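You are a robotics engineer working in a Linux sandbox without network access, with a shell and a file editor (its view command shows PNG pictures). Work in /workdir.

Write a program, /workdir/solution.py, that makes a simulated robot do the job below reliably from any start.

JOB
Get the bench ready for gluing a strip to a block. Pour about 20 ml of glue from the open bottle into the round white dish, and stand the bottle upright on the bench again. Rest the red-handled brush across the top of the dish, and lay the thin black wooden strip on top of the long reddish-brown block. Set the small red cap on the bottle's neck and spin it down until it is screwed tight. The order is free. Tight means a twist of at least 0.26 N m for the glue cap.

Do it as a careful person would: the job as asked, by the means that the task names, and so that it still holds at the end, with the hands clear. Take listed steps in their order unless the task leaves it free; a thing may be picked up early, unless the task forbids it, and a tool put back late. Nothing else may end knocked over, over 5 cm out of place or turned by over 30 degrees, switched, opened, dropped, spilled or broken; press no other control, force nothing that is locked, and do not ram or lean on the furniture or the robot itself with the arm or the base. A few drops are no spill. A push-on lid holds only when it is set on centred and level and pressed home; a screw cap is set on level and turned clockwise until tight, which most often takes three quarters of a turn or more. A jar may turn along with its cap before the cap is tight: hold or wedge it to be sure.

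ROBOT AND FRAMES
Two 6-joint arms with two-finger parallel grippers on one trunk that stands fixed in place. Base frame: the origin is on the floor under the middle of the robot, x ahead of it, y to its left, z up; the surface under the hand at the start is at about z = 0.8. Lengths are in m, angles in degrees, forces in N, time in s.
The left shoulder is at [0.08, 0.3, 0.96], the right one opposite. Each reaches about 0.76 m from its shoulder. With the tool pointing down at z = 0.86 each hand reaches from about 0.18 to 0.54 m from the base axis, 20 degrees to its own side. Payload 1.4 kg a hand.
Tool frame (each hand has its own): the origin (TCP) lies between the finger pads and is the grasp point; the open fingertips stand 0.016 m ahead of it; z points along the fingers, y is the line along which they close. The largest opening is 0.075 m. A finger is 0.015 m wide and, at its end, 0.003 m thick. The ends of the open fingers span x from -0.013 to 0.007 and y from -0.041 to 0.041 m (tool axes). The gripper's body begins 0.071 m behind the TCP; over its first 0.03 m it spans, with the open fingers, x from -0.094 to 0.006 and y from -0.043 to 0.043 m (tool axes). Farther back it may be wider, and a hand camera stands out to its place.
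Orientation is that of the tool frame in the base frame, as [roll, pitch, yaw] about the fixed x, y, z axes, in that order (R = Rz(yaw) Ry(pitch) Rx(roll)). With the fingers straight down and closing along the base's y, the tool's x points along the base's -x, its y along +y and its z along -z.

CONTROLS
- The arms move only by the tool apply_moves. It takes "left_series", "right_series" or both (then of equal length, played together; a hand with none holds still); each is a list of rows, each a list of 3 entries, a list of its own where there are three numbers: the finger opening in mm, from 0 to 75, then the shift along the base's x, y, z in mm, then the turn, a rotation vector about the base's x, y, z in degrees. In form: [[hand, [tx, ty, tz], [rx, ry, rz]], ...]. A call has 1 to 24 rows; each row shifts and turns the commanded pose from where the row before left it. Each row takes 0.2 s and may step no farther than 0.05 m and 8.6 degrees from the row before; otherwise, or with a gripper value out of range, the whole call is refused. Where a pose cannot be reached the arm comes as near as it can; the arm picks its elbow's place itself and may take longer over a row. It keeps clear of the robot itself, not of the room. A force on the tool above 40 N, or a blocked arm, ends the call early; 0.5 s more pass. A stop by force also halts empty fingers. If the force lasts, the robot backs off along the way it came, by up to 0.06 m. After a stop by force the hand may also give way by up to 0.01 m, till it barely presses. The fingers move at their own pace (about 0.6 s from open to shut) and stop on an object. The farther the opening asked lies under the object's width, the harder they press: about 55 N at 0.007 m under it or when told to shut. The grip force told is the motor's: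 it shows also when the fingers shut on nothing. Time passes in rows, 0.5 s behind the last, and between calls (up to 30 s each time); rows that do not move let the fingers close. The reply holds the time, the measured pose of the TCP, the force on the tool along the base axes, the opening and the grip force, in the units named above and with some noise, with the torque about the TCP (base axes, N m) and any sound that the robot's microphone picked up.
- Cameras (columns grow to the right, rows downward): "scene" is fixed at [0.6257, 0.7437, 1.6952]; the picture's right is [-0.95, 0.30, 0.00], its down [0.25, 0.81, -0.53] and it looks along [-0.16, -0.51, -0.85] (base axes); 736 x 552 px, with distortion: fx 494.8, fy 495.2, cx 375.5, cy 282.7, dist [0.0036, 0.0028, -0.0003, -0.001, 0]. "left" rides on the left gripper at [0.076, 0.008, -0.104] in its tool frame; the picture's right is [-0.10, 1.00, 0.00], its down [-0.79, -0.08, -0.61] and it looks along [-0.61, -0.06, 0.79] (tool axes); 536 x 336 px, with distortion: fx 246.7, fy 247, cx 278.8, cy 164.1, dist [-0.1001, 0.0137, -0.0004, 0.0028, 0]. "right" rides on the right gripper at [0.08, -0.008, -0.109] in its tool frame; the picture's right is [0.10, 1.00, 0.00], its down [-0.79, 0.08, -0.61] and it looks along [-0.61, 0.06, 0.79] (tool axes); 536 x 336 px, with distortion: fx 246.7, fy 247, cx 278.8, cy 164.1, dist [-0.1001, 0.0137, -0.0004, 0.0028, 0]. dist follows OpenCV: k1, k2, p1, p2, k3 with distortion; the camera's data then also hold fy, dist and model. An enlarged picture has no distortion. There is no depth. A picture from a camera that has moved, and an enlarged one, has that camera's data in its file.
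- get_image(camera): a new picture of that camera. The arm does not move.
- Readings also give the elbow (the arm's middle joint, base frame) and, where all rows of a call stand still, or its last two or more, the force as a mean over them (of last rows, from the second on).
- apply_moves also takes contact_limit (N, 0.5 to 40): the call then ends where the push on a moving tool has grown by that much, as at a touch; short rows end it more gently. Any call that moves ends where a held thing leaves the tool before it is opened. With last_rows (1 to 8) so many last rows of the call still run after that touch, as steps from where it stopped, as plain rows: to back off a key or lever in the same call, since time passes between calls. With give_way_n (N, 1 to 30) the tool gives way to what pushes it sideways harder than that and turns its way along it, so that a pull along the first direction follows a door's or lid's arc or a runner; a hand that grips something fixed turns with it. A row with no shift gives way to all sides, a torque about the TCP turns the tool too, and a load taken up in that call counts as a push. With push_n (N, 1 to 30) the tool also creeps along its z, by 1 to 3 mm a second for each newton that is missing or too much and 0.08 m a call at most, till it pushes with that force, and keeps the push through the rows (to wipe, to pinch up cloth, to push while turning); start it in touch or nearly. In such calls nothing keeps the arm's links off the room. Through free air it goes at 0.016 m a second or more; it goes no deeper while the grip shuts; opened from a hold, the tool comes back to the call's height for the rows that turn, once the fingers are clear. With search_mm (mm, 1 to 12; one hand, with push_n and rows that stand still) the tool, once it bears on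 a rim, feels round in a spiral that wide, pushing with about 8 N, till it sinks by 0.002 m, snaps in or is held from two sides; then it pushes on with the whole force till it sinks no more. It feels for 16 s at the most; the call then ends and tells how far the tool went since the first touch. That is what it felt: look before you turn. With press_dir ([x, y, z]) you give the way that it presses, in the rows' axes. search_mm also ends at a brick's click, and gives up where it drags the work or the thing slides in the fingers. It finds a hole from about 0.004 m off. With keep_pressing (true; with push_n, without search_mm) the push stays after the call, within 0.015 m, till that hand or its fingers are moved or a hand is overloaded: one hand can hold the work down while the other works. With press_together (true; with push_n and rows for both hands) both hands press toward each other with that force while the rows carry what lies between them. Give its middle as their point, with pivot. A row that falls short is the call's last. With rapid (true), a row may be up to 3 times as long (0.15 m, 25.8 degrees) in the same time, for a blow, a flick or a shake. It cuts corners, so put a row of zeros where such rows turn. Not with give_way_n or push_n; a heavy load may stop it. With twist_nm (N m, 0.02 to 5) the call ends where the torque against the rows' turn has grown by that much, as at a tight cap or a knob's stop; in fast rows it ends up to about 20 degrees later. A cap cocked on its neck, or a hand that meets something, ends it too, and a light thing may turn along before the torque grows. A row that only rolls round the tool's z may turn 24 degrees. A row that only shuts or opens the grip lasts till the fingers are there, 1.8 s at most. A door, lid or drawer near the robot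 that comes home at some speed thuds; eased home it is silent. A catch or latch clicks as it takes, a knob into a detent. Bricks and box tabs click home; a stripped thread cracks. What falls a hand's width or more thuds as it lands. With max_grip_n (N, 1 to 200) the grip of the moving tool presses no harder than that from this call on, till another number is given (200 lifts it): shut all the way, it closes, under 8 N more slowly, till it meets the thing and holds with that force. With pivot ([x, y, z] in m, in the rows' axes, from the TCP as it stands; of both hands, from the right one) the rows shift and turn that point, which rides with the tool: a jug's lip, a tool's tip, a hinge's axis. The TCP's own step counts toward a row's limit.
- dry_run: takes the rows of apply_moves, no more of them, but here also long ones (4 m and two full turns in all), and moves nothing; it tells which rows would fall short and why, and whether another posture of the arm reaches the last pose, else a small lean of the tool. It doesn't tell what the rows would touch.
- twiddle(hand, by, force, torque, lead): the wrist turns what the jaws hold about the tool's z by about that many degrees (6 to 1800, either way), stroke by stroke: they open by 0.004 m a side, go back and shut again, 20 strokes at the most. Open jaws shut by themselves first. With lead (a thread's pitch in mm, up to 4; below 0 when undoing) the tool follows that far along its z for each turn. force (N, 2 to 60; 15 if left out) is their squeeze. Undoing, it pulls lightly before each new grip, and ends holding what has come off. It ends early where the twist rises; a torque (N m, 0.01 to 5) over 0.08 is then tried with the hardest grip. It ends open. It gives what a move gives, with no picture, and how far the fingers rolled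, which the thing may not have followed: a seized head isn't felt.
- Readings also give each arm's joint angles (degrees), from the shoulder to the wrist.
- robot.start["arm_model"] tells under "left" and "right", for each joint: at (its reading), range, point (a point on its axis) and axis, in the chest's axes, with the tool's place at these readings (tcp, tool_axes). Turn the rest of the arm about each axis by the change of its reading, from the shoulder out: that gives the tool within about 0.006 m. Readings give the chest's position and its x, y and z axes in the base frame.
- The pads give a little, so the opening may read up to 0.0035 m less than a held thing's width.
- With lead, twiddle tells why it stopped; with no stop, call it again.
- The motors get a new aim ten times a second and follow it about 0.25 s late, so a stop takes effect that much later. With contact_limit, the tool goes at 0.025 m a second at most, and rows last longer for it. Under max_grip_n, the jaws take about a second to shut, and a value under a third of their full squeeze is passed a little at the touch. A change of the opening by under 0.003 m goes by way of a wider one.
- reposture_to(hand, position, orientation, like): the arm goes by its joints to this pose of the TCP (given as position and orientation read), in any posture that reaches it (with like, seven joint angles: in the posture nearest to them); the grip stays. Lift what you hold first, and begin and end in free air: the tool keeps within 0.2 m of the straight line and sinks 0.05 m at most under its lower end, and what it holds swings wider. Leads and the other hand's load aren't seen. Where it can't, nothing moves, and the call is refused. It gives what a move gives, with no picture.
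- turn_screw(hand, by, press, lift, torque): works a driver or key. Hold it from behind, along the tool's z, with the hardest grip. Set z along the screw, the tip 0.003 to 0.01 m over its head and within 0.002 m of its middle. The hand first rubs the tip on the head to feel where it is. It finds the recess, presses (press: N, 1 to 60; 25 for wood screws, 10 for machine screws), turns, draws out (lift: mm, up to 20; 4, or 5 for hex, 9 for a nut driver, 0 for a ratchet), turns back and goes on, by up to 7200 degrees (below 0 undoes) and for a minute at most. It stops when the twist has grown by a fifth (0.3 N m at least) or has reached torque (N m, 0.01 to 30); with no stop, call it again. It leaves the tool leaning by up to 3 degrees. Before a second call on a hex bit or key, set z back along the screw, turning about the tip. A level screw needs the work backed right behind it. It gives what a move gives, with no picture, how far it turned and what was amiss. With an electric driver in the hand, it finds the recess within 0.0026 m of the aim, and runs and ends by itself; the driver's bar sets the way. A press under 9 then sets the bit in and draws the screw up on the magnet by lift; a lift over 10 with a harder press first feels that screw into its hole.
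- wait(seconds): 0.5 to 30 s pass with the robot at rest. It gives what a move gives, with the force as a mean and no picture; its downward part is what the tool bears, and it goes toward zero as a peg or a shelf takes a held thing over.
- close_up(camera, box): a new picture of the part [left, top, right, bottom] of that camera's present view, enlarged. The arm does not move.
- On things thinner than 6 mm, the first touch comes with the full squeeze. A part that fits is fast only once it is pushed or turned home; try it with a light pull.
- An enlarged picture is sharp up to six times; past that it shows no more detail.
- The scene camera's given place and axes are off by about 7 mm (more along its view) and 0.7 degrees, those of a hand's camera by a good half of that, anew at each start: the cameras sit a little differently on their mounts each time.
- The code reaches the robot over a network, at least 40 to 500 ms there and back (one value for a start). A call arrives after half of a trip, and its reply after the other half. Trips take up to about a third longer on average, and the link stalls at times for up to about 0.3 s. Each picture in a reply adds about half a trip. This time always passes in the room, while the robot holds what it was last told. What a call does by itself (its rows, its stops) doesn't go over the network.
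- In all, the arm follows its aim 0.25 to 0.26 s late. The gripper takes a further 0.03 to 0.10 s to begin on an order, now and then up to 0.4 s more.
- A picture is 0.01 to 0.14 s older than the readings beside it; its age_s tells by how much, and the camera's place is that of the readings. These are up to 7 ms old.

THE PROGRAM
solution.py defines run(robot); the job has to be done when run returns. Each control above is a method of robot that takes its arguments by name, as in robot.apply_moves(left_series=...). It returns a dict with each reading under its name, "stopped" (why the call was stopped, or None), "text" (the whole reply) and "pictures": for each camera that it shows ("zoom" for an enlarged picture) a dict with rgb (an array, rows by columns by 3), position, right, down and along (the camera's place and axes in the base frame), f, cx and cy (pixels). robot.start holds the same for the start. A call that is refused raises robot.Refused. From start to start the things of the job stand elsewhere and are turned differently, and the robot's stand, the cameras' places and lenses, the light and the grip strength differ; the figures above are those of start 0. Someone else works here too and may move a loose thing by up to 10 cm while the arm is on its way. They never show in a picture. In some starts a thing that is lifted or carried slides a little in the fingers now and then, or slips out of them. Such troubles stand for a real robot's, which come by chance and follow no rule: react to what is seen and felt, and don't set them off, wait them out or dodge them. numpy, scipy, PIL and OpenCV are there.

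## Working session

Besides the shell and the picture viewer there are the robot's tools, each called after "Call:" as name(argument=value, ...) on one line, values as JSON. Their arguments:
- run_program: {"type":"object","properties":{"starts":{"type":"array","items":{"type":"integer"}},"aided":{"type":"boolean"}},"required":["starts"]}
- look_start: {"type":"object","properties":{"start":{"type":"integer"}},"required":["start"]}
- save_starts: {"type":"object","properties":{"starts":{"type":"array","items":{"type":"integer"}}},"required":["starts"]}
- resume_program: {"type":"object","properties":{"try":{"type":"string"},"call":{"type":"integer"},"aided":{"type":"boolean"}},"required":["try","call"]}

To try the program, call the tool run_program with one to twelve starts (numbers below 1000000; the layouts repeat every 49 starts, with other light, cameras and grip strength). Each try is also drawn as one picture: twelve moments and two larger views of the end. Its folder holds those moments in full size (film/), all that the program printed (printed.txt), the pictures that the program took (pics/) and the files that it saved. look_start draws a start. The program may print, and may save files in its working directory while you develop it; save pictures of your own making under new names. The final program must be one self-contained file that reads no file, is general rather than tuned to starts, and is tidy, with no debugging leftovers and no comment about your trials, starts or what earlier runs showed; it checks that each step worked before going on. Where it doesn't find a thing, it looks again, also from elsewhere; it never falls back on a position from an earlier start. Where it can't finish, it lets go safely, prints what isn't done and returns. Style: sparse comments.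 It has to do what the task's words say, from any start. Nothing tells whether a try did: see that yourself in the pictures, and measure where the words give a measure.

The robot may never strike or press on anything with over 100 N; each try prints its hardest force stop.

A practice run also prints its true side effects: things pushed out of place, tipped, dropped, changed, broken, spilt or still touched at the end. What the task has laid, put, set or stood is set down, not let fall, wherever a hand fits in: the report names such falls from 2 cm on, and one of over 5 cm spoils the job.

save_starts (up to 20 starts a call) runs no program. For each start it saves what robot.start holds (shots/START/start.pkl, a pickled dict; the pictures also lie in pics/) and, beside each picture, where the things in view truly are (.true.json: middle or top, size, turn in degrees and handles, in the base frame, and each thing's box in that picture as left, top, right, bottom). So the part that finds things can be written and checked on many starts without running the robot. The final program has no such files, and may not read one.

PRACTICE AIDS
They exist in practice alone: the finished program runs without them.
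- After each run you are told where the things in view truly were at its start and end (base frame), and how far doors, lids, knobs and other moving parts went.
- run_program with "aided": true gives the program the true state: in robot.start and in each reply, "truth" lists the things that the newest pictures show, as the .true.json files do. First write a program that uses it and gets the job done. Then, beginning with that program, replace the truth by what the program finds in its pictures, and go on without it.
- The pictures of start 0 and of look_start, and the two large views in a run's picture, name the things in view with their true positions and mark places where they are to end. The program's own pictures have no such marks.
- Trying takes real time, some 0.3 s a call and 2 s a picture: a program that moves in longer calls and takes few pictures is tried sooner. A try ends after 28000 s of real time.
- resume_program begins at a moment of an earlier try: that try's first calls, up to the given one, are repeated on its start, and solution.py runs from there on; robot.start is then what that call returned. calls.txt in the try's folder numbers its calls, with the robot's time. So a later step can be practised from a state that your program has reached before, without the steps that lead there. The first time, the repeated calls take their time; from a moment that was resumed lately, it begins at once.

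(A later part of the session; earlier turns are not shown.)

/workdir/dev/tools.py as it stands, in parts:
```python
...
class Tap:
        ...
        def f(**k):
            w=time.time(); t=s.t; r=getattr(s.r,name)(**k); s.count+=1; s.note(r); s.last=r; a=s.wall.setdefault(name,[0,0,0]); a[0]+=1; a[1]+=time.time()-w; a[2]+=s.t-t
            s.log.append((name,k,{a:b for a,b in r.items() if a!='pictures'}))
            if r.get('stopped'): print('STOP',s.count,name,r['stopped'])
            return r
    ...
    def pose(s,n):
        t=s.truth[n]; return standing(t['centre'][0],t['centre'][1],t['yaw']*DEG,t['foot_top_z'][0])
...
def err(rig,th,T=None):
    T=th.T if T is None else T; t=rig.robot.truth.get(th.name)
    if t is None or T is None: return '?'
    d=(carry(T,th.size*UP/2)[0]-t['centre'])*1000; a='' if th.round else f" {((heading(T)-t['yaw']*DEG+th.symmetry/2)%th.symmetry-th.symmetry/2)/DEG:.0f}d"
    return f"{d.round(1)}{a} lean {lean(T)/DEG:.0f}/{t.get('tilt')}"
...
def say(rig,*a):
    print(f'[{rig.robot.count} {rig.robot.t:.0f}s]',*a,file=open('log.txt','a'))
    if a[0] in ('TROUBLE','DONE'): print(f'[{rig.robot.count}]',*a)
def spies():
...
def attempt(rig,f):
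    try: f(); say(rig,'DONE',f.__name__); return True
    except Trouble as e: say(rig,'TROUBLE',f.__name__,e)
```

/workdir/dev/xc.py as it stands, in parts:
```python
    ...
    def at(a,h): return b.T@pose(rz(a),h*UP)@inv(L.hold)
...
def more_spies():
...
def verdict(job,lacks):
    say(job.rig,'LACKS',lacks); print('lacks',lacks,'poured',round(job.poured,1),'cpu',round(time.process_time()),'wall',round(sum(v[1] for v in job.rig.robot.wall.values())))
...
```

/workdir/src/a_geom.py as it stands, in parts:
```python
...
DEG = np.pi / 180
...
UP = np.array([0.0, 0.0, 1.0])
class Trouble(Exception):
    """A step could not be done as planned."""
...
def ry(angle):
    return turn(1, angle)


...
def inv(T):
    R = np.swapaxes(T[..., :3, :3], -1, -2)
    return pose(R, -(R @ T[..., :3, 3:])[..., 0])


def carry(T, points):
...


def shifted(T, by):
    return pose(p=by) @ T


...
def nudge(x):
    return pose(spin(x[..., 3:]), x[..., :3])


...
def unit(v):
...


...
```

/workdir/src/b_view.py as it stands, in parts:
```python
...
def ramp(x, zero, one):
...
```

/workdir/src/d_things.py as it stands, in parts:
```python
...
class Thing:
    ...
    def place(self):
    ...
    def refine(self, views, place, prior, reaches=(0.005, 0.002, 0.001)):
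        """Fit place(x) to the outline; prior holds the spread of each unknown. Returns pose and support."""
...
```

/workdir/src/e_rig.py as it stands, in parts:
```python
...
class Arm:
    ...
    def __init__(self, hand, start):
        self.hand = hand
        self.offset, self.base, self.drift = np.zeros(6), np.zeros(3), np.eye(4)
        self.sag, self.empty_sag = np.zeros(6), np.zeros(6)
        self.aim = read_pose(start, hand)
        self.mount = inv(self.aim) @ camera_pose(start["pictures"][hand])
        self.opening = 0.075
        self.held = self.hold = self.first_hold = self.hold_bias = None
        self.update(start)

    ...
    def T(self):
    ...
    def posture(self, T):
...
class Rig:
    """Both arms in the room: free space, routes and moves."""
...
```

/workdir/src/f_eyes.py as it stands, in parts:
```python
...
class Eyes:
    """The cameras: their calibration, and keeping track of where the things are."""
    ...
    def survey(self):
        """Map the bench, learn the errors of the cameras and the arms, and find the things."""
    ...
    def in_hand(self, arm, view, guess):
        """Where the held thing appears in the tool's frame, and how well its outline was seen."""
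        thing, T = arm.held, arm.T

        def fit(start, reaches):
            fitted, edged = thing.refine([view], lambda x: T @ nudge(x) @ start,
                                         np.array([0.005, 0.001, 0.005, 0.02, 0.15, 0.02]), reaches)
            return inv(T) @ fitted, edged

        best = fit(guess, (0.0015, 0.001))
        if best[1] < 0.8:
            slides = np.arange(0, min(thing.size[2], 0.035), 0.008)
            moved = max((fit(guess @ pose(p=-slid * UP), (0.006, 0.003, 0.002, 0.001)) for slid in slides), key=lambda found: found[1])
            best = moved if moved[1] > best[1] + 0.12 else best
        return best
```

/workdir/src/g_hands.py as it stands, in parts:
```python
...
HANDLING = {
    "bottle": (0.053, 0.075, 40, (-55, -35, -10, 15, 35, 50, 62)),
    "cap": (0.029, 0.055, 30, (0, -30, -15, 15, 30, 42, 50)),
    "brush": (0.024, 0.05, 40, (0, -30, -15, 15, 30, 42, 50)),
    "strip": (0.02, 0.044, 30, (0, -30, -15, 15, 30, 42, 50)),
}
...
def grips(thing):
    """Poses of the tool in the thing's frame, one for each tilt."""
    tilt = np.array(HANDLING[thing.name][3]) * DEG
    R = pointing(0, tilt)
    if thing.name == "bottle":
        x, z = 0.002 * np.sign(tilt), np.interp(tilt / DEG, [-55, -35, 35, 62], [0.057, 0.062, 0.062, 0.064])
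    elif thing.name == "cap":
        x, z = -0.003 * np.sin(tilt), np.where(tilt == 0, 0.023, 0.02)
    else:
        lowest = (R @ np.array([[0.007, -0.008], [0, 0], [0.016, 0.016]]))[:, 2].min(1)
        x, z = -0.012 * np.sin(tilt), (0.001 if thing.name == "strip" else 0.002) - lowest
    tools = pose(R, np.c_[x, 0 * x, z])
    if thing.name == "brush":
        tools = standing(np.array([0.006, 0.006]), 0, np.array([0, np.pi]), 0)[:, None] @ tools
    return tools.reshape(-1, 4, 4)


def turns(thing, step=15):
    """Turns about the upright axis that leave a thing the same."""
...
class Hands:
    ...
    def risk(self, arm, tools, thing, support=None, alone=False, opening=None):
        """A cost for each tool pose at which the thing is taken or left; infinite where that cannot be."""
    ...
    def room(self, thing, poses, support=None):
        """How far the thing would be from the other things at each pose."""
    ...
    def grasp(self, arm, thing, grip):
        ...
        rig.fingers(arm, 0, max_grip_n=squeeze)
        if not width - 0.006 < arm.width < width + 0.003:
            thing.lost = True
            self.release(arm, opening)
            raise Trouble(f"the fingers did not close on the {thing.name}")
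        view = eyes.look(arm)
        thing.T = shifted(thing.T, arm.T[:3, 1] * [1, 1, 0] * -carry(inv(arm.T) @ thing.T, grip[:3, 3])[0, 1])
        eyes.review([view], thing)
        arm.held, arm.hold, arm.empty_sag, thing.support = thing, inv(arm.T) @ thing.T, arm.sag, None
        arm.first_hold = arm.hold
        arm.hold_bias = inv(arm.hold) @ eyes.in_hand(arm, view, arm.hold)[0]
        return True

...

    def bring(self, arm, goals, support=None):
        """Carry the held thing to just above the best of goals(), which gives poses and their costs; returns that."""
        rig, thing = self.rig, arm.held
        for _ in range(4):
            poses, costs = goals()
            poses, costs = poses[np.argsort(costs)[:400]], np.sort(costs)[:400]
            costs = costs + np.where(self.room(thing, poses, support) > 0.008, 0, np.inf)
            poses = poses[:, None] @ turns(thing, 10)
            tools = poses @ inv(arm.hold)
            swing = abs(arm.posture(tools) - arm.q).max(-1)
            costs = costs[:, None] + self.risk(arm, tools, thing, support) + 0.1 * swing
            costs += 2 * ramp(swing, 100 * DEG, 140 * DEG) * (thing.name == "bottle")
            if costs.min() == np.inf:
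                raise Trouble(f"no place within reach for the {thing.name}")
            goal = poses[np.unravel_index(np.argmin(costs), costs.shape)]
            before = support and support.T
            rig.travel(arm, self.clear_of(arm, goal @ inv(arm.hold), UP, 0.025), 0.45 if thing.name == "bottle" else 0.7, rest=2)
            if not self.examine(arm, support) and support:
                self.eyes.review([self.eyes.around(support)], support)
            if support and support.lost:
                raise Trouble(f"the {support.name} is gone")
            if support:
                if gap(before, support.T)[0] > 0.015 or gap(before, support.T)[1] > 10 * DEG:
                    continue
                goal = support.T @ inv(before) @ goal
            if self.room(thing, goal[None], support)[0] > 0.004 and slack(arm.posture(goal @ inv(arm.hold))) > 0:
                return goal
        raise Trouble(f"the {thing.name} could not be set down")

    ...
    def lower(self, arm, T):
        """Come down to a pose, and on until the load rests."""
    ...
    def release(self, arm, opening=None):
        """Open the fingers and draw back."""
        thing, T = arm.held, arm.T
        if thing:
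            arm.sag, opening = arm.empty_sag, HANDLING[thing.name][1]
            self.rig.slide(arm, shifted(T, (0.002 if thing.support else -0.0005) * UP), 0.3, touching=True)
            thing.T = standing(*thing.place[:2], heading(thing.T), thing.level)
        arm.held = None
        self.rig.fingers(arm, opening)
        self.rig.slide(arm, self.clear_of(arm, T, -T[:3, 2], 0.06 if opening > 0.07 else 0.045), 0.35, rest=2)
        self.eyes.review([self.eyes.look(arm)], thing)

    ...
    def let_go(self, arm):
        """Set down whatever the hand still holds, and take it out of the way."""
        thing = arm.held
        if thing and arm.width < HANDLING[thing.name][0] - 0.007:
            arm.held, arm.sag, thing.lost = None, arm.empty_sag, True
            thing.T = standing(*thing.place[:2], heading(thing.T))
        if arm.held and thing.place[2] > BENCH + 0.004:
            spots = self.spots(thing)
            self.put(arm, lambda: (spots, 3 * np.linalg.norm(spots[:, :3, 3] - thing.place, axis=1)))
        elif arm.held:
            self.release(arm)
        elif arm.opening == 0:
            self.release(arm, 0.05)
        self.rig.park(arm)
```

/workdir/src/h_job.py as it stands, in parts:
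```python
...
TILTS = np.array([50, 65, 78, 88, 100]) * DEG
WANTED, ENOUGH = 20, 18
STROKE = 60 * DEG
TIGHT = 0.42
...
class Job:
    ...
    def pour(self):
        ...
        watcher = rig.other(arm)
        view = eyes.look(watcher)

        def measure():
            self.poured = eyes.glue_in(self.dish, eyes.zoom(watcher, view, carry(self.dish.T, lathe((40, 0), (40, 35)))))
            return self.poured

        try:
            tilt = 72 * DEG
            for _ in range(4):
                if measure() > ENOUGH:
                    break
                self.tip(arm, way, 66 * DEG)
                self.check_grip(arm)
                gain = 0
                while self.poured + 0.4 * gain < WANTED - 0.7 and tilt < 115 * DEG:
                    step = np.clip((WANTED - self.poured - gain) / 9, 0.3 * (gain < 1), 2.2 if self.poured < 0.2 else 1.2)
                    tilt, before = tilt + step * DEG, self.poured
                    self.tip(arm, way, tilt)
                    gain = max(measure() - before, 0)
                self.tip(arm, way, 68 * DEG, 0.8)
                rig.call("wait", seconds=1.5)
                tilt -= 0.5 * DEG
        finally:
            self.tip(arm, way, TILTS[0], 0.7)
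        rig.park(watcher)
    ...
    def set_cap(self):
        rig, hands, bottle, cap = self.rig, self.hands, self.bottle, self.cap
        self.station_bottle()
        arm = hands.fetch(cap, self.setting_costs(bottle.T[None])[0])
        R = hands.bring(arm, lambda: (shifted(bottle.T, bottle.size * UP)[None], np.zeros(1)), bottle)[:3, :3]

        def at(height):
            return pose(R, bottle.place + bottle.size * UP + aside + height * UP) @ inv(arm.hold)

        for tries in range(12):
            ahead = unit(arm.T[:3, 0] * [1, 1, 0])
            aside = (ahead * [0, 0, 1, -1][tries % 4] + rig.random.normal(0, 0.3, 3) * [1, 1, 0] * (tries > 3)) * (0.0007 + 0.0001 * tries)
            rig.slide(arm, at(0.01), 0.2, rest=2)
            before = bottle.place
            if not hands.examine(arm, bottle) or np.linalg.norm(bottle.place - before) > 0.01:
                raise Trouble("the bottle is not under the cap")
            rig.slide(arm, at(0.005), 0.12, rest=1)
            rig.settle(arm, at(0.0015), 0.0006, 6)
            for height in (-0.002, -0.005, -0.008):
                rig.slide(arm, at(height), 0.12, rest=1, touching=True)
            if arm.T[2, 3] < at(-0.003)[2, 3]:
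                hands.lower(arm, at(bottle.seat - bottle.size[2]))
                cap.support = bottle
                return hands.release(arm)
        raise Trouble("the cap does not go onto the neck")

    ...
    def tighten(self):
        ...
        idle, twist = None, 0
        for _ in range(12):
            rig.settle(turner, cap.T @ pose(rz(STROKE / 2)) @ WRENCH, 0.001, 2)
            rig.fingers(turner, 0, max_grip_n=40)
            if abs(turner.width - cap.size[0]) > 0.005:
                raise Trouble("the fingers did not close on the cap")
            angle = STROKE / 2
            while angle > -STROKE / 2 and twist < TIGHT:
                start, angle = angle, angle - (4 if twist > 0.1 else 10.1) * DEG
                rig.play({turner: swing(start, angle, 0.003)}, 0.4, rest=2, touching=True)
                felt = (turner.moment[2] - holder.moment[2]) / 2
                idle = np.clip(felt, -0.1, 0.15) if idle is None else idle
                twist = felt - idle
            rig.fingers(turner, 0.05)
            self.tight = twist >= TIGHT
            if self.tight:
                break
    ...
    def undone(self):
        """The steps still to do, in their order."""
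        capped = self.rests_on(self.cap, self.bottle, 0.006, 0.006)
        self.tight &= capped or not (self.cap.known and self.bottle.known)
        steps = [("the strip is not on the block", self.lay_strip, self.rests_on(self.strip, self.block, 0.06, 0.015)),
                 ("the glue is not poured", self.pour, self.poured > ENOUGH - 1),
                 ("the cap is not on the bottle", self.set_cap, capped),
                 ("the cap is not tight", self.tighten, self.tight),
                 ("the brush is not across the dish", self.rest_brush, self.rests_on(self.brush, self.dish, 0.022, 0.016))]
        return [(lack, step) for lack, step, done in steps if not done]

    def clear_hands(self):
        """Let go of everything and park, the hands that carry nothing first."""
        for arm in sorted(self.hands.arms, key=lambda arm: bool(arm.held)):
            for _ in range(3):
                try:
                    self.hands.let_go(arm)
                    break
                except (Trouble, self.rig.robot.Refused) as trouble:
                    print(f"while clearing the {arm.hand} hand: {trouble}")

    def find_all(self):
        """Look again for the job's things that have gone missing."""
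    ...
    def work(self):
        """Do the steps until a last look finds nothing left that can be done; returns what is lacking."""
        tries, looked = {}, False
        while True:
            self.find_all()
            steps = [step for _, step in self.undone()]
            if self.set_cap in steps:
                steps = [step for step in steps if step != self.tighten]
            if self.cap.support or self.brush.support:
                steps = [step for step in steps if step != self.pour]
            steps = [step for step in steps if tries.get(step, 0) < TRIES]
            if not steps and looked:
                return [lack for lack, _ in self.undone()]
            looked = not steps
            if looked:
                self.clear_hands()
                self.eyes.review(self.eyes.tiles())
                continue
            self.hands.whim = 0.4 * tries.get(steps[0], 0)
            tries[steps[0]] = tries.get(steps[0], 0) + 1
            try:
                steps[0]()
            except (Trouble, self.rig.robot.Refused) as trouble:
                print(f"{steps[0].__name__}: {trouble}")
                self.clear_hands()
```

```bash
cd /workdir; cp -r src /tmp/src_041; python - <<'E'
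import re
def sub(f,a,b,n=1):
    s=open(f).read(); assert s.count(a)>=1,(f,a); assert n==0 or s.count(a)==n,(f,a,s.count(a)); open(f,'w').write(s.replace(a,b))
g='src/g_hands.py'; h='src/h_job.py'; e='src/f_eyes.py'; r='src/e_rig.py'
sub(g,"[0.057, 0.062, 0.062, 0.064]","[0.06, 0.062, 0.062, 0.064]")
sub(r,"self.sag, self.empty_sag = np.zeros(6), np.zeros(6)","self.sag = np.zeros(6)")
sub(g,"""        arm.held, arm.hold, arm.empty_sag, thing.support = thing, inv(arm.T) @ thing.T, arm.sag, None
""","""        arm.held, arm.hold, thing.support = thing, inv(arm.T) @ thing.T, None
""")
sub(g,"""            arm.sag, opening = arm.empty_sag, HANDLING[thing.name][1]
            self.rig.slide(arm, shifted(T, (0.002 if thing.support else -0.0005) * UP), 0.3, touching=True)
""","""            opening = HANDLING[thing.name][1]
            self.rig.slide(arm, shifted(T, (0.001 if thing.support else -0.002) * UP), 0.3, touching=True)
""")
sub(g,"arm.held, arm.sag, thing.lost = None, arm.empty_sag, True","arm.held, thing.lost = None, True")
sub(g,'''    def bring(self, arm, goals, support=None):
        """Carry the held thing to just above the best of goals(), which gives poses and their costs; returns that."""
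        rig, thing = self.rig, arm.held
        for _ in range(4):
            poses, costs = goals()
            poses, costs = poses[np.argsort(costs)[:400]], np.sort(costs)[:400]
            costs = costs + np.where(self.room(thing, poses, support) > 0.008, 0, np.inf)
            poses = poses[:, None] @ turns(thing, 10)
            tools = poses @ inv(arm.hold)
            swing = abs(arm.posture(tools) - arm.q).max(-1)
            costs = costs[:, None] + self.risk(arm, tools, thing, support) + 0.1 * swing
            costs += 2 * ramp(swing, 100 * DEG, 140 * DEG) * (thing.name == "bottle")
            if costs.min() == np.inf:
                raise Trouble(f"no place within reach for the {thing.name}")
            goal = poses[np.unravel_index(np.argmin(costs), costs.shape)]
''','''    def landing(self, arm, poses, costs, support):
        """The best of some poses for the held thing; on the bench it may lean a little if it must."""
        thing = arm.held
        poses, costs = poses[np.argsort(costs)[:400]], np.sort(costs)[:400]
        costs = costs + np.where(self.room(thing, poses, support) > 0.008, 0, np.inf)
        for give in (0,) if support else (0, 4, -4, 8, -8):
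            tools = poses[:, None] @ turns(thing, 10) @ inv(arm.hold) @ pose(ry(give * DEG))
            swing = abs(arm.posture(tools) - arm.q).max(-1)
            total = costs[:, None] + self.risk(arm, tools, thing, support) + 0.1 * swing
            total += 2 * ramp(swing, 100 * DEG, 140 * DEG) * (thing.name == "bottle")
            if total.min() < np.inf:
                return tools[np.unravel_index(np.argmin(total), total.shape)] @ arm.hold
        raise Trouble(f"no place within reach for the {thing.name}")

    def bring(self, arm, goals, support=None):
        """Carry the held thing to just above the best of goals(), which gives poses and their costs; returns that."""
        rig, thing = self.rig, arm.held
        for _ in range(4):
            goal = self.landing(arm, *goals(), support)
''')
sub(e,'''        thing, T = arm.held, arm.T

        def fit(start, reaches):
            fitted, edged = thing.refine([view], lambda x: T @ nudge(x) @ start,
                                         np.array([0.005, 0.001, 0.005, 0.02, 0.15, 0.02]), reaches)
            return inv(T) @ fitted, edged

        best = fit(guess, (0.0015, 0.001))
        if best[1] < 0.8:
            slides = np.arange(0, min(thing.size[2], 0.035), 0.008)
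            moved = max((fit(guess @ pose(p=-slid * UP), (0.006, 0.003, 0.002, 0.001)) for slid in slides), key=lambda found: found[1])
            best = moved if moved[1] > best[1] + 0.12 else best
        return best''','''        thing, T = arm.held, arm.T
        loose = 0.0005 if thing.name == "cap" else 0.004

        def fit(start, reaches):
            fitted, edged = thing.refine([view], lambda x: T @ nudge(x[:6]) @ start @ pose(p=x[6] * UP),
                                         np.array([loose, min(loose, 0.001), loose, 0.015, 0.15, 0.015, 0.004]), reaches)
            return inv(T) @ fitted, edged

        best = fit(guess, (0.0015, 0.001))
        margin = best[1] + 0.12
        for slid in np.arange(0, min(thing.size[2] * 0.6, 0.035), 0.006) if best[1] < 0.8 else []:
            hold, edged = fit(guess @ pose(p=-slid * UP), (0.005, 0.003, 0.002, 0.001))
            if edged > max(margin, best[1]) and (inv(guess) @ hold)[2, 3] < 0.003:
                best = hold, edged
        return best''')
sub(h,'''WANTED, ENOUGH = 20, 18
''','''WANTED, ENOUGH, AFTERFLOW = 20, 17, 3
''')
sub(h,'''            tilt = 72 * DEG
''','''            tilt = 76 * DEG
''')
sub(h,'''                while self.poured + 0.4 * gain < WANTED - 0.7 and tilt < 115 * DEG:
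                    step = np.clip((WANTED - self.poured - gain) / 9, 0.3 * (gain < 1), 2.2 if self.poured < 0.2 else 1.2)
''','''                while self.poured + 0.4 * gain < WANTED - AFTERFLOW and tilt < 115 * DEG:
                    step = np.clip((WANTED - 2 - self.poured - gain) / 9, 0.3 * (gain < 1), 2.2 if self.poured < 0.2 else 1.2)
''')
sub(h,"self.poured > ENOUGH - 1)","self.poured > ENOUGH - 0.5)")
sub(h,'''            for height in (-0.002, -0.005, -0.008):
                rig.slide(arm, at(height), 0.12, rest=1, touching=True)
            if arm.T[2, 3] < at(-0.003)[2, 3]:
                hands.lower(arm, at(bottle.seat - bottle.size[2]))
                cap.support = bottle
''','''            for height in np.arange(-0.002, -0.025, -0.0035):
                rig.slide(arm, at(height), 0.12, rest=1, touching=True)
                if arm.T[2, 3] > at(height + 0.004)[2, 3]:
                    break
            if arm.T[2, 3] < at(-0.012)[2, 3]:
                cap.support = bottle
''')
sub(h,"(4 if twist > 0.1 else 10.1) * DEG","(4 if twist > 0.1 else 15.1) * DEG")
sub(h,'''        """Let go of everything and park, the hands that carry nothing first."""''','''        """Let go of everything and park, the hands that carry nothing first; False if one stays full."""''')
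sub(h,'''                    print(f"while clearing the {arm.hand} hand: {trouble}")
''','''                    print(f"while clearing the {arm.hand} hand: {trouble}")
        return not any(arm.held for arm in self.hands.arms)
''')
sub(h,'''                print(f"{steps[0].__name__}: {trouble}")
                self.clear_hands()''','''                print(f"{steps[0].__name__}: {trouble}")
                if not self.clear_hands():
                    return [lack for lack, _ in self.undone()] + ["a hand is not empty"]''')
E
cat >> dev/xc.py <<'E'
class Abort(BaseException): pass
def watchdog(limit=1100,fails=4):
    note=Tap.note
    def n(s,r):
        note(s,r); b=s.truth.get('bottle')
        if s.t>limit: raise Abort('too long')
        if b and b.get('tilt',0)>60 and b['centre'][2]<.835: raise Abort('bottle down')
    Tap.note=n
    clear=Job.clear_hands; count=[0]
    def c(s):
        count[0]+=1
        if count[0]>fails+1: raise Abort('too many failures')
        return clear(s)
    Job.clear_hands=c
def cap_spies():
    slide=Rig.slide
    def sl(s,arm,T,speed=.6,rest=0,touching=False):
        was=arm.T; cap=arm.held and arm.held.name=='cap' and touching and speed==.12 and T[2,3]>.87
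        if cap:
            b,c=s.things['bottle'],s.things['cap']; tb,tc=s.robot.truth['bottle'],s.robot.truth['cap']
            A=np.array([unit(arm.T[:3,0]*[1,1,0]),unit(arm.T[:3,1]*[1,1,0])])
            if c.place[2]>.9135: say(s,'  peck true',(A@(np.array(tc['centre'])-tb['centre'])*1000).round(1),'belief',(A@(carry(c.T,c.size*UP/2)[0]-b.place)*1000).round(1),'z',round(tc['foot_top_z'][0]*1000-914),round(c.place[2]*1000-914,1),'tilt',tc['tilt'],tb['tilt'])
        slide(s,arm,T,speed,rest,touching)
        if cap: say(s,'    step',round(c.place[2]*1000-914,1),'lag',round((arm.T-T)[2,3]*1000,1),'btilt',s.robot.truth['bottle']['tilt'],s.robot.truth['cap']['tilt'])
    Rig.slide=sl
def guarded(job,f):
    try: verdict(job,f())
    except Abort as e: print('ABORT',e); say(job.rig,'ABORT',e)
E
cat > dev/x18.py <<'E'
def run(robot):
    spies(); more_spies(); cap_spies(); watchdog(); tap=Tap(robot); rig=Rig(tap); eyes=Eyes(rig); job=Job(rig,eyes)
    eyes.survey(); say(rig,'survey',' | '.join(n+' '+err(rig,t) for n,t in rig.things.items()))
    guarded(job,job.work)
E
cat > dev/x19.py <<'E'
def run(robot):
    spies(); more_spies(); cap_spies(); watchdog(400,1); tap=Tap(robot); rig=Rig(tap); eyes=Eyes(rig); job=Job(rig,eyes)
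    eyes.survey(); say(rig,'survey',' | '.join(n+' '+err(rig,t) for n,t in rig.things.items()))
    guarded(job,lambda: attempt(rig,job.set_cap)); say(rig,'end',err(rig,job.bottle),err(rig,job.cap))
E
dev/build.sh x19; cat dev/t18.py | head -30; python - <<'E'
import json,glob
print(open(sorted(glob.glob('/workdir/shots/3/*.true.json')+glob.glob('/workdir/shots/3/pics/*.true.json'))[0]).read()[:500])
E
```

```text
from off import *
def route(rig,arm,goal):
    for margin in (0.022,0.008):
        for k,p in enumerate(rig.routes(arm,goal)):
            if rig.passable(arm,p,margin):
                r=f'r{k}{"" if margin>.01 else "!"} {lean(arm.tool(p)@arm.hold).max()/DEG if arm.held else 0:.0f}'; arm.reading=goal; arm.follow(); return r
    arm.reading=goal; arm.follow(); return 'NO ROUTE'
for S in map(int,sys.argv[1:]):
    rig=world(S); eyes=Eyes(rig); job=Job(rig,eyes); H=job.hands; b=job.bottle; t0=time.process_time()
    finish=np.full((2,7),np.inf); finish[:,0],_,rolls,_=zip(*(job.plan_pour(a,inv(grips(b)[0])) for a in H.arms))
    line=f'{S:2d}'
    for _ in range(3):
        arm,grip,relay=H.plan(b,finish,rolls)
        if relay is None: break
        b.T=relay[0][np.argmin(relay[1])]; line+=' relay'
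    arm.reading=arm.posture(shifted(b.T@grip,.03*UP)); arm.held,arm.hold=b,inv(grip); arm.follow(); arm.width=.053; arm.opening=0
    line+=f' {arm.hand} q6 {arm.q[5]/DEG:.0f}'
    c,way,_,stand=job.plan_pour(arm,arm.hold); goal=arm.posture(job.tipped(*way,TILTS[0])@inv(arm.hold))
    line+=f' cost {c:.2f} q6 {goal[5]/DEG:.0f} '+route(rig,arm,goal); w=rig.other(arm); line+=' | watcher '+route(rig,w,stand)+' back '+route(rig,w,mirrored(w.hand,PARK))
    poses,costs=job.stations(); poses=poses[:,None]@turns(b,10); tools=poses@inv(arm.hold); costs=costs[:,None]+H.risk(arm,tools,b)+.1*(sw:=abs(arm.posture(tools)-arm.q).max(-1))+2*ramp(sw,100*DEG,140*DEG)
    k=np.unravel_index(np.argmin(costs),costs.shape); goal=arm.posture(H.clear_of(arm,tools[k],UP,.025))
    line+=f' | station {costs.min():.2f} q6 {goal[5]/DEG:.0f} '+route(rig,arm,goal)
    print(line,f'{time.process_time()-t0:.0f}s',flush=True)
{"time_s": 0.0, "things": [{"name": "glue bottle", "centre": [0.604, 0.005, 0.857], "size": [0.053, 0.053, 0.114], "yaw": 163.0, "tilt": 0, "foot_top_z": [0.8, 0.914], "box": [19, 242, 110, 350]}, {"name": "glue dish", "centre": [0.672, -0.119, 0.817], "size": [0.07, 0.068, 0.035], "yaw": 133.0, "tilt": 0, "foot_top_z": [0.8, 0.835], "box": [10, 266, 54, 308]}, {"name": "cork-faced assembly bench", "top": [0.49, 0.07, 0.8], "size": [0.58, 1.24], "yaw": -180.0}, {"name": "glue brush", "centre": [
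```

Call:
run_program(starts=[0,51,52,53,55,56,57,58,59,60,61,62], aided=true)

```text
start 0: the program ran to its end; ended at 155 s after 101 calls; force stops 0; side effects: none; picture: runs/042_start0/film.png
truly, at the start (base frame, m): glue bottle middle [0.593, 0.138, 0.857], turned 177.0 degrees; glue dish middle [0.521, 0.037, 0.817], turned 127.0 degrees; cork-faced assembly bench top [0.64, 0.07, 0.8], turned -180.0 degrees; glue brush middle [0.536, 0.54, 0.808], turned -64.0 degrees; ebony strip middle [0.518, 0.207, 0.803], turned -85.0 degrees; mahogany block middle [0.544, -0.076, 0.809], turned 1.0 degrees; glue cap middle [0.52, 0.323, 0.812], turned -180.0 degrees; felt buffing block middle [0.69, 0.343, 0.815], turned -180.0 degrees
truly, at the end (base frame, m): glue bottle middle [0.393, 0.169, 0.857], turned -149.0 degrees; glue dish middle [0.521, 0.037, 0.817], turned 127.0 degrees; cork-faced assembly bench top [0.64, 0.07, 0.8], turned -180.0 degrees; glue brush middle [0.536, 0.54, 0.808], turned -64.0 degrees; ebony strip middle [0.518, 0.207, 0.803], turned -85.0 degrees; mahogany block middle [0.544, -0.076, 0.809], turned 1.0 degrees; glue cap middle [0.393, 0.169, 0.908], turned -157.0 degrees; felt buffing block middle [0.69, 0.343, 0.815], turned -180.0 degrees
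[101] DONE set_cap
lacks True poured 0.0 cpu 19 wall 196

start 51: the program ran to its end; ended at 174 s after 119 calls; force stops 0; side effects: none; picture: runs/042_start51/film.png
truly, at the start (base frame, m): glue bottle middle [0.692, 0.007, 0.857], turned 146.0 degrees; glue dish middle [0.483, -0.135, 0.817], turned -2.0 degrees; cork-faced assembly bench top [0.64, 0.22, 0.8], turned -180.0 degrees; glue brush middle [0.515, 0.365, 0.808], turned -128.0 degrees; ebony strip middle [0.434, -0.021, 0.803], turned 94.0 degrees; mahogany block middle [0.564, -0.375, 0.809], turned -178.0 degrees; glue cap middle [0.52, 0.137, 0.812], turned -180.0 degrees; felt buffing block middle [0.69, 0.157, 0.815], turned -180.0 degrees
truly, at the end (base frame, m): glue bottle middle [0.397, 0.138, 0.857], turned 87.0 degrees; glue dish middle [0.483, -0.135, 0.817], turned -2.0 degrees; cork-faced assembly bench top [0.64, 0.22, 0.8], turned -180.0 degrees; glue brush middle [0.515, 0.365, 0.808], turned -128.0 degrees; ebony strip middle [0.434, -0.021, 0.803], turned 94.0 degrees; mahogany block middle [0.564, -0.375, 0.809], turned -178.0 degrees; glue cap middle [0.397, 0.138, 0.908], turned 171.0 degrees; felt buffing block middle [0.69, 0.157, 0.815], turned -180.0 degrees
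[119] DONE set_cap
lacks True poured 0.0 cpu 21 wall 201

start 52: the program ran to its end; ended at 154 s after 80 calls; force stops 0; side effects: none; picture: runs/042_start52/film.png
truly, at the start (base frame, m): glue bottle middle [0.604, 0.005, 0.857], turned 163.0 degrees; glue dish middle [0.672, -0.119, 0.817], turned 133.0 degrees; cork-faced assembly bench top [0.49, 0.07, 0.8], turned -180.0 degrees; glue brush middle [0.56, 0.368, 0.808], turned -12.0 degrees; ebony strip middle [0.462, -0.06, 0.803], turned -101.0 degrees; mahogany block middle [0.407, -0.298, 0.809], turned -16.0 degrees; glue cap middle [0.525, 0.17, 0.812], turned -180.0 degrees; felt buffing block middle [0.695, 0.19, 0.815], turned -180.0 degrees
truly, at the end (base frame, m): glue bottle middle [0.442, 0.059, 0.857], turned -168.0 degrees; glue dish middle [0.672, -0.119, 0.817], turned 133.0 degrees; cork-faced assembly bench top [0.49, 0.07, 0.8], turned -180.0 degrees; glue brush middle [0.56, 0.368, 0.808], turned -12.0 degrees; ebony strip middle [0.462, -0.06, 0.803], turned -101.0 degrees; mahogany block middle [0.407, -0.298, 0.809], turned -16.0 degrees; glue cap middle [0.442, 0.059, 0.908], turned 150.0 degrees; felt buffing block middle [0.695, 0.19, 0.815], turned -180.0 degrees
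[80] DONE set_cap
lacks True poured 0.0 cpu 19 wall 157

start 53: the program ran to its end; ended at 110 s after 65 calls; force stops 0; side effects: glue/cap is still touched; picture: runs/042_start53/film.png
truly, at the start (base frame, m): glue bottle middle [0.638, -0.136, 0.857], turned 100.0 degrees; glue dish middle [0.658, -0.221, 0.817], turned -179.0 degrees; cork-faced assembly bench top [0.59, 0.02, 0.8], turned -180.0 degrees; glue brush middle [0.521, 0.23, 0.808], turned -71.0 degrees; ebony strip middle [0.34, -0.231, 0.803], turned -107.0 degrees; mahogany block middle [0.499, -0.266, 0.809], turned -11.0 degrees; glue cap middle [0.47, -0.001, 0.812], turned -180.0 degrees; felt buffing block middle [0.64, 0.019, 0.815], turned -180.0 degrees
truly, at the end (base frame, m): glue bottle middle [0.416, -0.111, 0.857], turned 161.0 degrees; glue dish middle [0.658, -0.221, 0.817], turned -179.0 degrees; cork-faced assembly bench top [0.59, 0.02, 0.8], turned -180.0 degrees; glue brush middle [0.521, 0.23, 0.808], turned -71.0 degrees; ebony strip middle [0.34, -0.231, 0.803], turned -107.0 degrees; mahogany block middle [0.499, -0.266, 0.809], turned -11.0 degrees; glue cap middle [0.418, -0.114, 0.949], turned -176.0 degrees; felt buffing block middle [0.64, 0.019, 0.815], turned -180.0 degrees
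[65] TROUBLE set_cap the bottle is not under the cap
lacks None poured 0.0 cpu 19 wall 113

start 55: the program ran to its end; ended at 159 s after 98 calls; force stops 0; side effects: none; picture: runs/042_start55/film.png
truly, at the start (base frame, m): glue bottle middle [0.487, 0.248, 0.857], turned 90.0 degrees; glue dish middle [0.486, 0.071, 0.817], turned -46.0 degrees; cork-faced assembly bench top [0.54, 0.12, 0.8], turned -180.0 degrees; glue brush middle [0.308, 0.412, 0.808], turned 178.0 degrees; ebony strip middle [0.37, 0.146, 0.803], turned 112.0 degrees; mahogany block middle [0.277, -0.13, 0.809], turned 88.0 degrees; glue cap middle [0.42, 0.265, 0.812], turned -180.0 degrees; felt buffing block middle [0.59, 0.285, 0.815], turned -180.0 degrees
truly, at the end (base frame, m): glue bottle middle [0.299, 0.239, 0.857], turned 40.0 degrees; glue dish middle [0.486, 0.071, 0.817], turned -46.0 degrees; cork-faced assembly bench top [0.54, 0.12, 0.8], turned -180.0 degrees; glue brush middle [0.308, 0.412, 0.808], turned 178.0 degrees; ebony strip middle [0.37, 0.146, 0.803], turned 112.0 degrees; mahogany block middle [0.277, -0.13, 0.809], turned 88.0 degrees; glue cap middle [0.299, 0.239, 0.908], turned 150.0 degrees; felt buffing block middle [0.59, 0.285, 0.815], turned -180.0 degrees
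[98] DONE set_cap
lacks True poured 0.0 cpu 19 wall 174

start 56: the program ran to its end; ended at 165 s after 115 calls; force stops 0; side effects: none; picture: runs/042_start56/film.png
truly, at the start (base frame, m): glue bottle middle [0.632, 0.107, 0.857], turned 101.0 degrees; glue dish middle [0.593, -0.211, 0.817], turned 95.0 degrees; cork-faced assembly bench top [0.54, 0.02, 0.8], turned -180.0 degrees; glue brush middle [0.52, 0.268, 0.808], turned 129.0 degrees; ebony strip middle [0.456, -0.081, 0.803], turned -126.0 degrees; mahogany block middle [0.437, -0.24, 0.809], turned -180.0 degrees; glue cap middle [0.551, 0.12, 0.812], turned -180.0 degrees; felt buffing block middle [0.721, 0.14, 0.815], turned -180.0 degrees
truly, at the end (base frame, m): glue bottle middle [0.431, 0.097, 0.857], turned 133.0 degrees; glue dish middle [0.593, -0.211, 0.817], turned 95.0 degrees; cork-faced assembly bench top [0.54, 0.02, 0.8], turned -180.0 degrees; glue brush middle [0.52, 0.268, 0.808], turned 129.0 degrees; ebony strip middle [0.456, -0.081, 0.803], turned -126.0 degrees; mahogany block middle [0.437, -0.24, 0.809], turned -180.0 degrees; glue cap middle [0.431, 0.097, 0.908], turned 168.0 degrees; felt buffing block middle [0.721, 0.14, 0.815], turned -180.0 degrees
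[115] DONE set_cap
lacks True poured 0.0 cpu 22 wall 181

start 57: the program ran to its end; ended at 111 s after 77 calls; force stops 0; side effects: none; picture: runs/042_start57/film.png
truly, at the start (base frame, m): glue bottle middle [0.562, 0.164, 0.857], turned 100.0 degrees; glue dish middle [0.628, -0.135, 0.817], turned 102.0 degrees; cork-faced assembly bench top [0.59, 0.07, 0.8], turned -180.0 degrees; glue brush middle [0.534, 0.387, 0.808], turned -176.0 degrees; ebony strip middle [0.387, -0.01, 0.803], turned -79.0 degrees; mahogany block middle [0.594, -0.285, 0.809], turned -166.0 degrees; glue cap middle [0.47, 0.139, 0.812], turned -180.0 degrees; felt buffing block middle [0.64, 0.159, 0.815], turned -180.0 degrees
truly, at the end (base frame, m): glue bottle middle [0.392, 0.192, 0.857], turned 136.0 degrees; glue dish middle [0.628, -0.135, 0.817], turned 102.0 degrees; cork-faced assembly bench top [0.59, 0.07, 0.8], turned -180.0 degrees; glue brush middle [0.534, 0.387, 0.808], turned -176.0 degrees; ebony strip middle [0.387, -0.01, 0.803], turned -79.0 degrees; mahogany block middle [0.594, -0.285, 0.809], turned -166.0 degrees; glue cap middle [0.392, 0.192, 0.908], turned -143.0 degrees; felt buffing block middle [0.64, 0.159, 0.815], turned -180.0 degrees
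[77] DONE set_cap
lacks True poured 0.0 cpu 18 wall 122

start 58: the program ran to its end; ended at 117 s after 61 calls; force stops 0; side effects: glue/cap is still touched; picture: runs/042_start58/film.png
truly, at the start (base frame, m): glue bottle middle [0.484, 0.147, 0.857], turned -99.0 degrees; glue dish middle [0.576, -0.02, 0.817], turned 13.0 degrees; cork-faced assembly bench top [0.54, 0.02, 0.8], turned -180.0 degrees; glue brush middle [0.5, 0.55, 0.808], turned 31.0 degrees; ebony strip middle [0.327, -0.019, 0.803], turned 26.0 degrees; mahogany block middle [0.332, -0.149, 0.809], turned -27.0 degrees; glue cap middle [0.42, 0.307, 0.812], turned -180.0 degrees; felt buffing block middle [0.59, 0.327, 0.815], turned -180.0 degrees
truly, at the end (base frame, m): glue bottle middle [0.437, 0.134, 0.857], turned -119.0 degrees; glue dish middle [0.576, -0.02, 0.817], turned 13.0 degrees; cork-faced assembly bench top [0.54, 0.02, 0.8], turned -180.0 degrees; glue brush middle [0.5, 0.55, 0.808], turned 31.0 degrees; ebony strip middle [0.327, -0.019, 0.803], turned 26.0 degrees; mahogany block middle [0.332, -0.149, 0.809], turned -27.0 degrees; glue cap middle [0.437, 0.132, 0.937], turned -141.0 degrees; felt buffing block middle [0.59, 0.327, 0.815], turned -180.0 degrees
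[61] TROUBLE set_cap the bottle is not under the cap
lacks None poured 0.0 cpu 16 wall 120

start 59: the program ran to its end; ended at 184 s after 110 calls; force stops 0; side effects: none; picture: runs/042_start59/film.png
truly, at the start (base frame, m): glue bottle middle [0.483, 0.255, 0.857], turned 79.0 degrees; glue dish middle [0.63, 0.072, 0.817], turned -147.0 degrees; cork-faced assembly bench top [0.59, 0.07, 0.8], turned -180.0 degrees; glue brush middle [0.556, 0.514, 0.808], turned -106.0 degrees; ebony strip middle [0.506, 0.186, 0.803], turned 163.0 degrees; mahogany block middle [0.415, -0.108, 0.809], turned 83.0 degrees; glue cap middle [0.47, 0.365, 0.812], turned -180.0 degrees; felt buffing block middle [0.64, 0.385, 0.815], turned -180.0 degrees
truly, at the end (base frame, m): glue bottle middle [0.384, 0.239, 0.857], turned 49.0 degrees; glue dish middle [0.63, 0.072, 0.817], turned -147.0 degrees; cork-faced assembly bench top [0.59, 0.07, 0.8], turned -180.0 degrees; glue brush middle [0.556, 0.514, 0.808], turned -106.0 degrees; ebony strip middle [0.506, 0.186, 0.803], turned 163.0 degrees; mahogany block middle [0.415, -0.108, 0.809], turned 83.0 degrees; glue cap middle [0.384, 0.239, 0.908], turned 130.0 degrees; felt buffing block middle [0.64, 0.385, 0.815], turned -180.0 degrees
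[110] DONE set_cap
lacks True poured 0.0 cpu 20 wall 196

start 60: the program ran to its end; ended at 59 s after 36 calls; force stops 0; side effects: none; picture: runs/042_start60/film.png
truly, at the start (base frame, m): glue bottle middle [0.654, 0.099, 0.857], turned 96.0 degrees; glue dish middle [0.705, -0.041, 0.817], turned -46.0 degrees; cork-faced assembly bench top [0.64, 0.07, 0.8], turned -180.0 degrees; glue brush middle [0.743, 0.335, 0.808], turned -67.0 degrees; ebony strip middle [0.61, -0.003, 0.803], turned -60.0 degrees; mahogany block middle [0.645, -0.24, 0.809], turned -86.0 degrees; glue cap middle [0.631, 0.17, 0.812], turned -180.0 degrees; felt buffing block middle [0.801, 0.19, 0.815], turned -180.0 degrees
truly, at the end (base frame, m): glue bottle middle [0.566, 0.069, 0.857], turned 108.0 degrees; glue dish middle [0.705, -0.041, 0.817], turned -46.0 degrees; cork-faced assembly bench top [0.64, 0.07, 0.8], turned -180.0 degrees; glue brush middle [0.743, 0.335, 0.808], turned -67.0 degrees; ebony strip middle [0.61, -0.003, 0.803], turned -60.0 degrees; mahogany block middle [0.645, -0.24, 0.809], turned -86.0 degrees; glue cap middle [0.631, 0.17, 0.812], turned -180.0 degrees; felt buffing block middle [0.801, 0.19, 0.815], turned -180.0 degrees
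STOP 36 apply_moves stopped in row 13 (left hand): the held thing left the tool; the commanded pose is now the measured one
[36] TROUBLE set_cap a move was stopped: stopped in row 13 (left hand): the held thing left the tool; the commanded pose is now the measured one
lacks None poured 0.0 cpu 12 wall 63

start 61: the program ran to its end; ended at 147 s after 89 calls; force stops 0; side effects: none; picture: runs/042_start61/film.png
truly, at the start (base frame, m): glue bottle middle [0.57, -0.144, 0.857], turned 36.0 degrees; glue dish middle [0.531, -0.312, 0.817], turned -25.0 degrees; cork-faced assembly bench top [0.54, 0.02, 0.8], turned -180.0 degrees; glue brush middle [0.298, 0.136, 0.808], turned -108.0 degrees; ebony strip middle [0.39, -0.24, 0.803], turned -135.0 degrees; mahogany block middle [0.359, -0.396, 0.809], turned -13.0 degrees; glue cap middle [0.42, -0.031, 0.812], turned -180.0 degrees; felt buffing block middle [0.59, -0.011, 0.815], turned -180.0 degrees
truly, at the end (base frame, m): glue bottle middle [0.467, 0.067, 0.857], turned 86.0 degrees; glue dish middle [0.531, -0.312, 0.817], turned -25.0 degrees; cork-faced assembly bench top [0.54, 0.02, 0.8], turned -180.0 degrees; glue brush middle [0.298, 0.136, 0.808], turned -108.0 degrees; ebony strip middle [0.39, -0.24, 0.803], turned -135.0 degrees; mahogany block middle [0.359, -0.396, 0.809], turned -13.0 degrees; glue cap middle [0.467, 0.067, 0.908], turned -150.0 degrees; felt buffing block middle [0.59, -0.011, 0.815], turned -180.0 degrees
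[89] DONE set_cap
lacks True poured 0.0 cpu 19 wall 153

start 62: the program ran to its end; ended at 111 s after 78 calls; force stops 0; side effects: none; picture: runs/042_start62/film.png
truly, at the start (base frame, m): glue bottle middle [0.602, 0.0, 0.857], turned 28.0 degrees; glue dish middle [0.717, -0.23, 0.817], turned 149.0 degrees; cork-faced assembly bench top [0.49, -0.03, 0.8], turned -180.0 degrees; glue brush middle [0.51, 0.22, 0.808], turned 15.0 degrees; ebony strip middle [0.338, -0.148, 0.803], turned -94.0 degrees; mahogany block middle [0.49, -0.259, 0.809], turned 80.0 degrees; glue cap middle [0.521, 0.07, 0.812], turned -180.0 degrees; felt buffing block middle [0.691, 0.09, 0.815], turned -180.0 degrees
truly, at the end (base frame, m): glue bottle middle [0.438, -0.04, 0.857], turned 38.0 degrees; glue dish middle [0.717, -0.23, 0.817], turned 149.0 degrees; cork-faced assembly bench top [0.49, -0.03, 0.8], turned -180.0 degrees; glue brush middle [0.51, 0.22, 0.808], turned 15.0 degrees; ebony strip middle [0.338, -0.148, 0.803], turned -94.0 degrees; mahogany block middle [0.49, -0.259, 0.809], turned 80.0 degrees; glue cap middle [0.438, -0.04, 0.908], turned 150.0 degrees; felt buffing block middle [0.691, 0.09, 0.815], turned -180.0 degrees
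[78] DONE set_cap
lacks True poured 0.0 cpu 20 wall 119
```

```bash
cd /workdir; for s in 0 51 52 55 56 57 59 61 62; do echo "== $s"; grep -E "peck|step|grasp.*cap|end" runs/042_start$s/log.txt | awk '$3=="step"{last=$4" lag "$6" t"$8"/"$9; next} {if(last)print "      ->",last; last=""; $1="";$2=""; print}' | sed 's/  */ /g; s/\[ /[/g' | awk '/->/{printf " %s", $0; next}{printf "\n%s",$0}' | cut -c1-130; echo; done | grep -v '^$'
```

```text
== 0
 grasp left cap tilt 0 x 0 True [1.3 0.2 0. ] lean 0/1 w 0.0279 drift [-1.3 -1.6 -1.4]
 peck true [0. 0.] belief [0.3 -0.3] z -1 1.9 tilt 8 0  -> 1.5 lag 3.5 t0/8
 peck true [0. 0.] belief [0.2 -0.7] z -1 1.5 tilt 8 0  -> 1.3 lag 6.8 t0/8
 peck true [-4.1 0.1] belief [-0.1 -0.4] z -1 2.3 tilt 10 0  -> 2.1 lag 4.1 t0/10
 peck true [1.5 1.7] belief [1. 1.7] z -1 0.1 tilt 4 0  -> -17.7 lag 5.3 t3/3
 end [1.8 -2.3 0. ] lean 0/0 [1.8 0.3 0. ] lean 0/0
== 51
 grasp left cap tilt 0 x 0 True [0.9 -0.5 0. ] lean 0/0 w 0.0277 drift [0.4 1.3 -0.2]
 peck true [-0.6 -0.8] belief [0.1 -0.5] z 0 1.3 tilt 2 0  -> 0.7 lag 2.7 t0/2
 peck true [-1.4 -0.1] belief [-0.1 0.3] z 0 0.7 tilt 2 0  -> 0.7 lag 6.2 t1/1
 peck true [-0.6 -0.8] belief [0.4 0. ] z 0 1.4 tilt 3 0  -> 1.2 lag 3.2 t0/3
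 peck true [-1.4 -0.1] belief [0.3 0.8] z 0 1.2 tilt 3 0  -> 0.8 lag 6.3 t1/3
 peck true [1.5 -1.3] belief [1. -0.4] z 1 1.7 tilt 1 0  -> 0.2 lag 2.2 t0/1
 peck true [1.4 0.1] belief [1.4 1.2] z -1 0.2 tilt 1 0  -> -0.0 lag 5.5 t0/1
 peck true [-2.8 -0.3] belief [-1.3 0.3] z 1 1.4 tilt 1 0  -> 0.1 lag 2.1 t0/1
 peck true [-1.4 -0.1] belief [-0. 0.5] z 0 0.1 tilt 1 0  -> -0.1 lag 5.4 t0/0
 peck true [-1.4 -0.1] belief [0. 0.5] z 0 1.3 tilt 3 0  -> 0.9 lag 2.9 t1/2
 peck true [0. 0.] belief [1.3 1.2] z 0 0.9 tilt 2 1  -> 0.7 lag 6.2 t1/2
 peck true [-1.4 -0.1] belief [-0.1 0.7] z 2 3.1 tilt 1 0  -> 0.1 lag 2.1 t0/1
 peck true [-0.8 0.6] belief [-0.1 1.1] z 0 0.1 tilt 1 0  -> -17.4 lag 5.6 t1/1
 end [0.7 -1.6 0. ] lean 0/0 [0.7 -0.5 0. ] lean 0/0
== 52
 grasp left cap tilt 15 x -1 True [2.4 -0.7 0. ] lean 0/0 w 0.0274 drift [-0.3 -0.9 0.7]
 peck true [-0.5 -0.9] belief [0.2 0.1] z 2 1.3 tilt 1 0  -> -19.2 lag 3.8 t0/0
 end [3.9 -1.3 0. ] lean 0/0 [1.9 -0.4 0. ] lean 0/0
== 55
 grasp left cap tilt 0 x 0 True [3.4 0.4 0. ] lean 0/0 w 0.0277 drift [-1.7 -2.4 -0.2]
 peck true [-0.8 -1.2] belief [-0.3 0. ] z 1 1.8 tilt 1 0  -> 0.3 lag 2.3 t0/2
 peck true [-0.8 -1.2] belief [-0.5 -0.7] z 0 0.3 tilt 2 0  -> 0.1 lag 5.6 t0/1
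 peck true [-1. -0.2] belief [-0.1 0.1] z 1 1.6 tilt 2 0  -> 0.6 lag 2.6 t0/2
 peck true [-1. -0.2] belief [-0.5 -0.6] z 0 0.6 tilt 2 0  -> 0.5 lag 6.0 t0/2
 peck true [0. 0.] belief [1. 0.2] z 1 1.1 tilt 1 0  -> 0.0 lag 2.0 t0/1
 peck true [-0.8 -1.2] belief [0.3 -0.6] z 0 0.0 tilt 1 0  -> -17.7 lag 5.3 t1/1
 end [1.5 0.9 0. ] lean 0/0 [2.9 1. 0. ] lean 0/0
== 56
 grasp left cap tilt 30 x -0 True [2.1 -3.1 -2. ] lean 0/0 w 0.0274 drift [4.6 -4.5 -2. ]
 peck true [1. -2.] belief [0.5 -0.8] z 3 1.1 tilt 0 0  -> -2.4 lag 6.6 t0/1
 peck true [1. 0.] belief [0.2 -0. ] z 3 1.7 tilt 1 0  -> -2.1 lag 6.8 t2/1
 peck true [2. 0.] belief [0.8 -0.1] z 3 1.5 tilt 1 0  -> -2.1 lag 6.8 t2/0
 peck true [-1. -0.] belief [-1. 0.1] z 3 1.1 tilt 0 0  -> -19.6 lag 3.4 t0/0
 end [3.3 -1.8 0. ] lean 0/0 [1.2 -0.5 0. ] lean 0/0
== 57
 grasp left cap tilt 0 x 0 True [1.8 1.1 0. ] lean 0/0 w 0.0275 drift [-2.7 1.5 0.1]
 peck true [-0.8 -0.6] belief [-0.1 -0.2] z 0 1.0 tilt 2 0  -> -17.0 lag 6.0 t1/1
 end [2.7 1.3 0. ] lean 0/0 [2.4 0.9 0. ] lean 0/0
== 59
 grasp left cap tilt 0 x 0 True [2.3 -0.8 0. ] lean 0/0 w 0.0274 drift [-2.1 -2. -0.3]
 peck true [-0.8 -0.6] belief [0.1 -0.1] z 2 1.9 tilt 1 0  -> 0.1 lag 2.1 t0/1
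 peck true [-1.4 0.1] belief [-1.1 0.5] z 0 0.1 tilt 1 0  -> -0.4 lag 5.1 t0/1
 peck true [-0.8 -0.6] belief [-0.2 0.2] z 2 1.8 tilt 1 0  -> -1.0 lag 4.5 t0/1
 peck true [0.8 0.6] belief [0.6 -0.2] z 2 1.5 tilt 1 0  -> -1.4 lag 4.1 t0/1
 peck true [-1.4 0.1] belief [-1.3 -0.1] z 2 1.9 tilt 0 0  -> -0.8 lag 4.7 t0/0
 peck true [-0.8 -0.6] belief [-0.6 0. ] z 3 1.9 tilt 0 0  -> -19.0 lag 4.0 t0/0
 end [3.4 -0.1 0. ] lean 0/0 [2. -0.2 0. ] lean 0/0
== 61
 grasp left cap tilt 15 x -0 True [2.1 -0.9 0. ] lean 0/0 w 0.0278 drift [3.1 3.8 0.3]
 peck true [-0.3 2.2] belief [-0.6 -0. ] z 0 -0.2 tilt 2 0  -> -17.3 lag 5.7 t2/2
 end [5.2 -4.7 0. ] lean 0/0 [2.9 -1. 0. ] lean 0/0
== 62
 grasp left cap tilt 30 x -1 True [2.4 0.1 0. ] lean 0/0 w 0.0274 drift [0.4 0.9 1.4]
 peck true [0.4 -1.4] belief [-0. -0.3] z 2 1.7 tilt 1 0  -> -18.2 lag 4.8 t0/0
 end [7.8 -2.8 0. ] lean 0/0 [3.4 -0.5 0. ] lean 0/0
```

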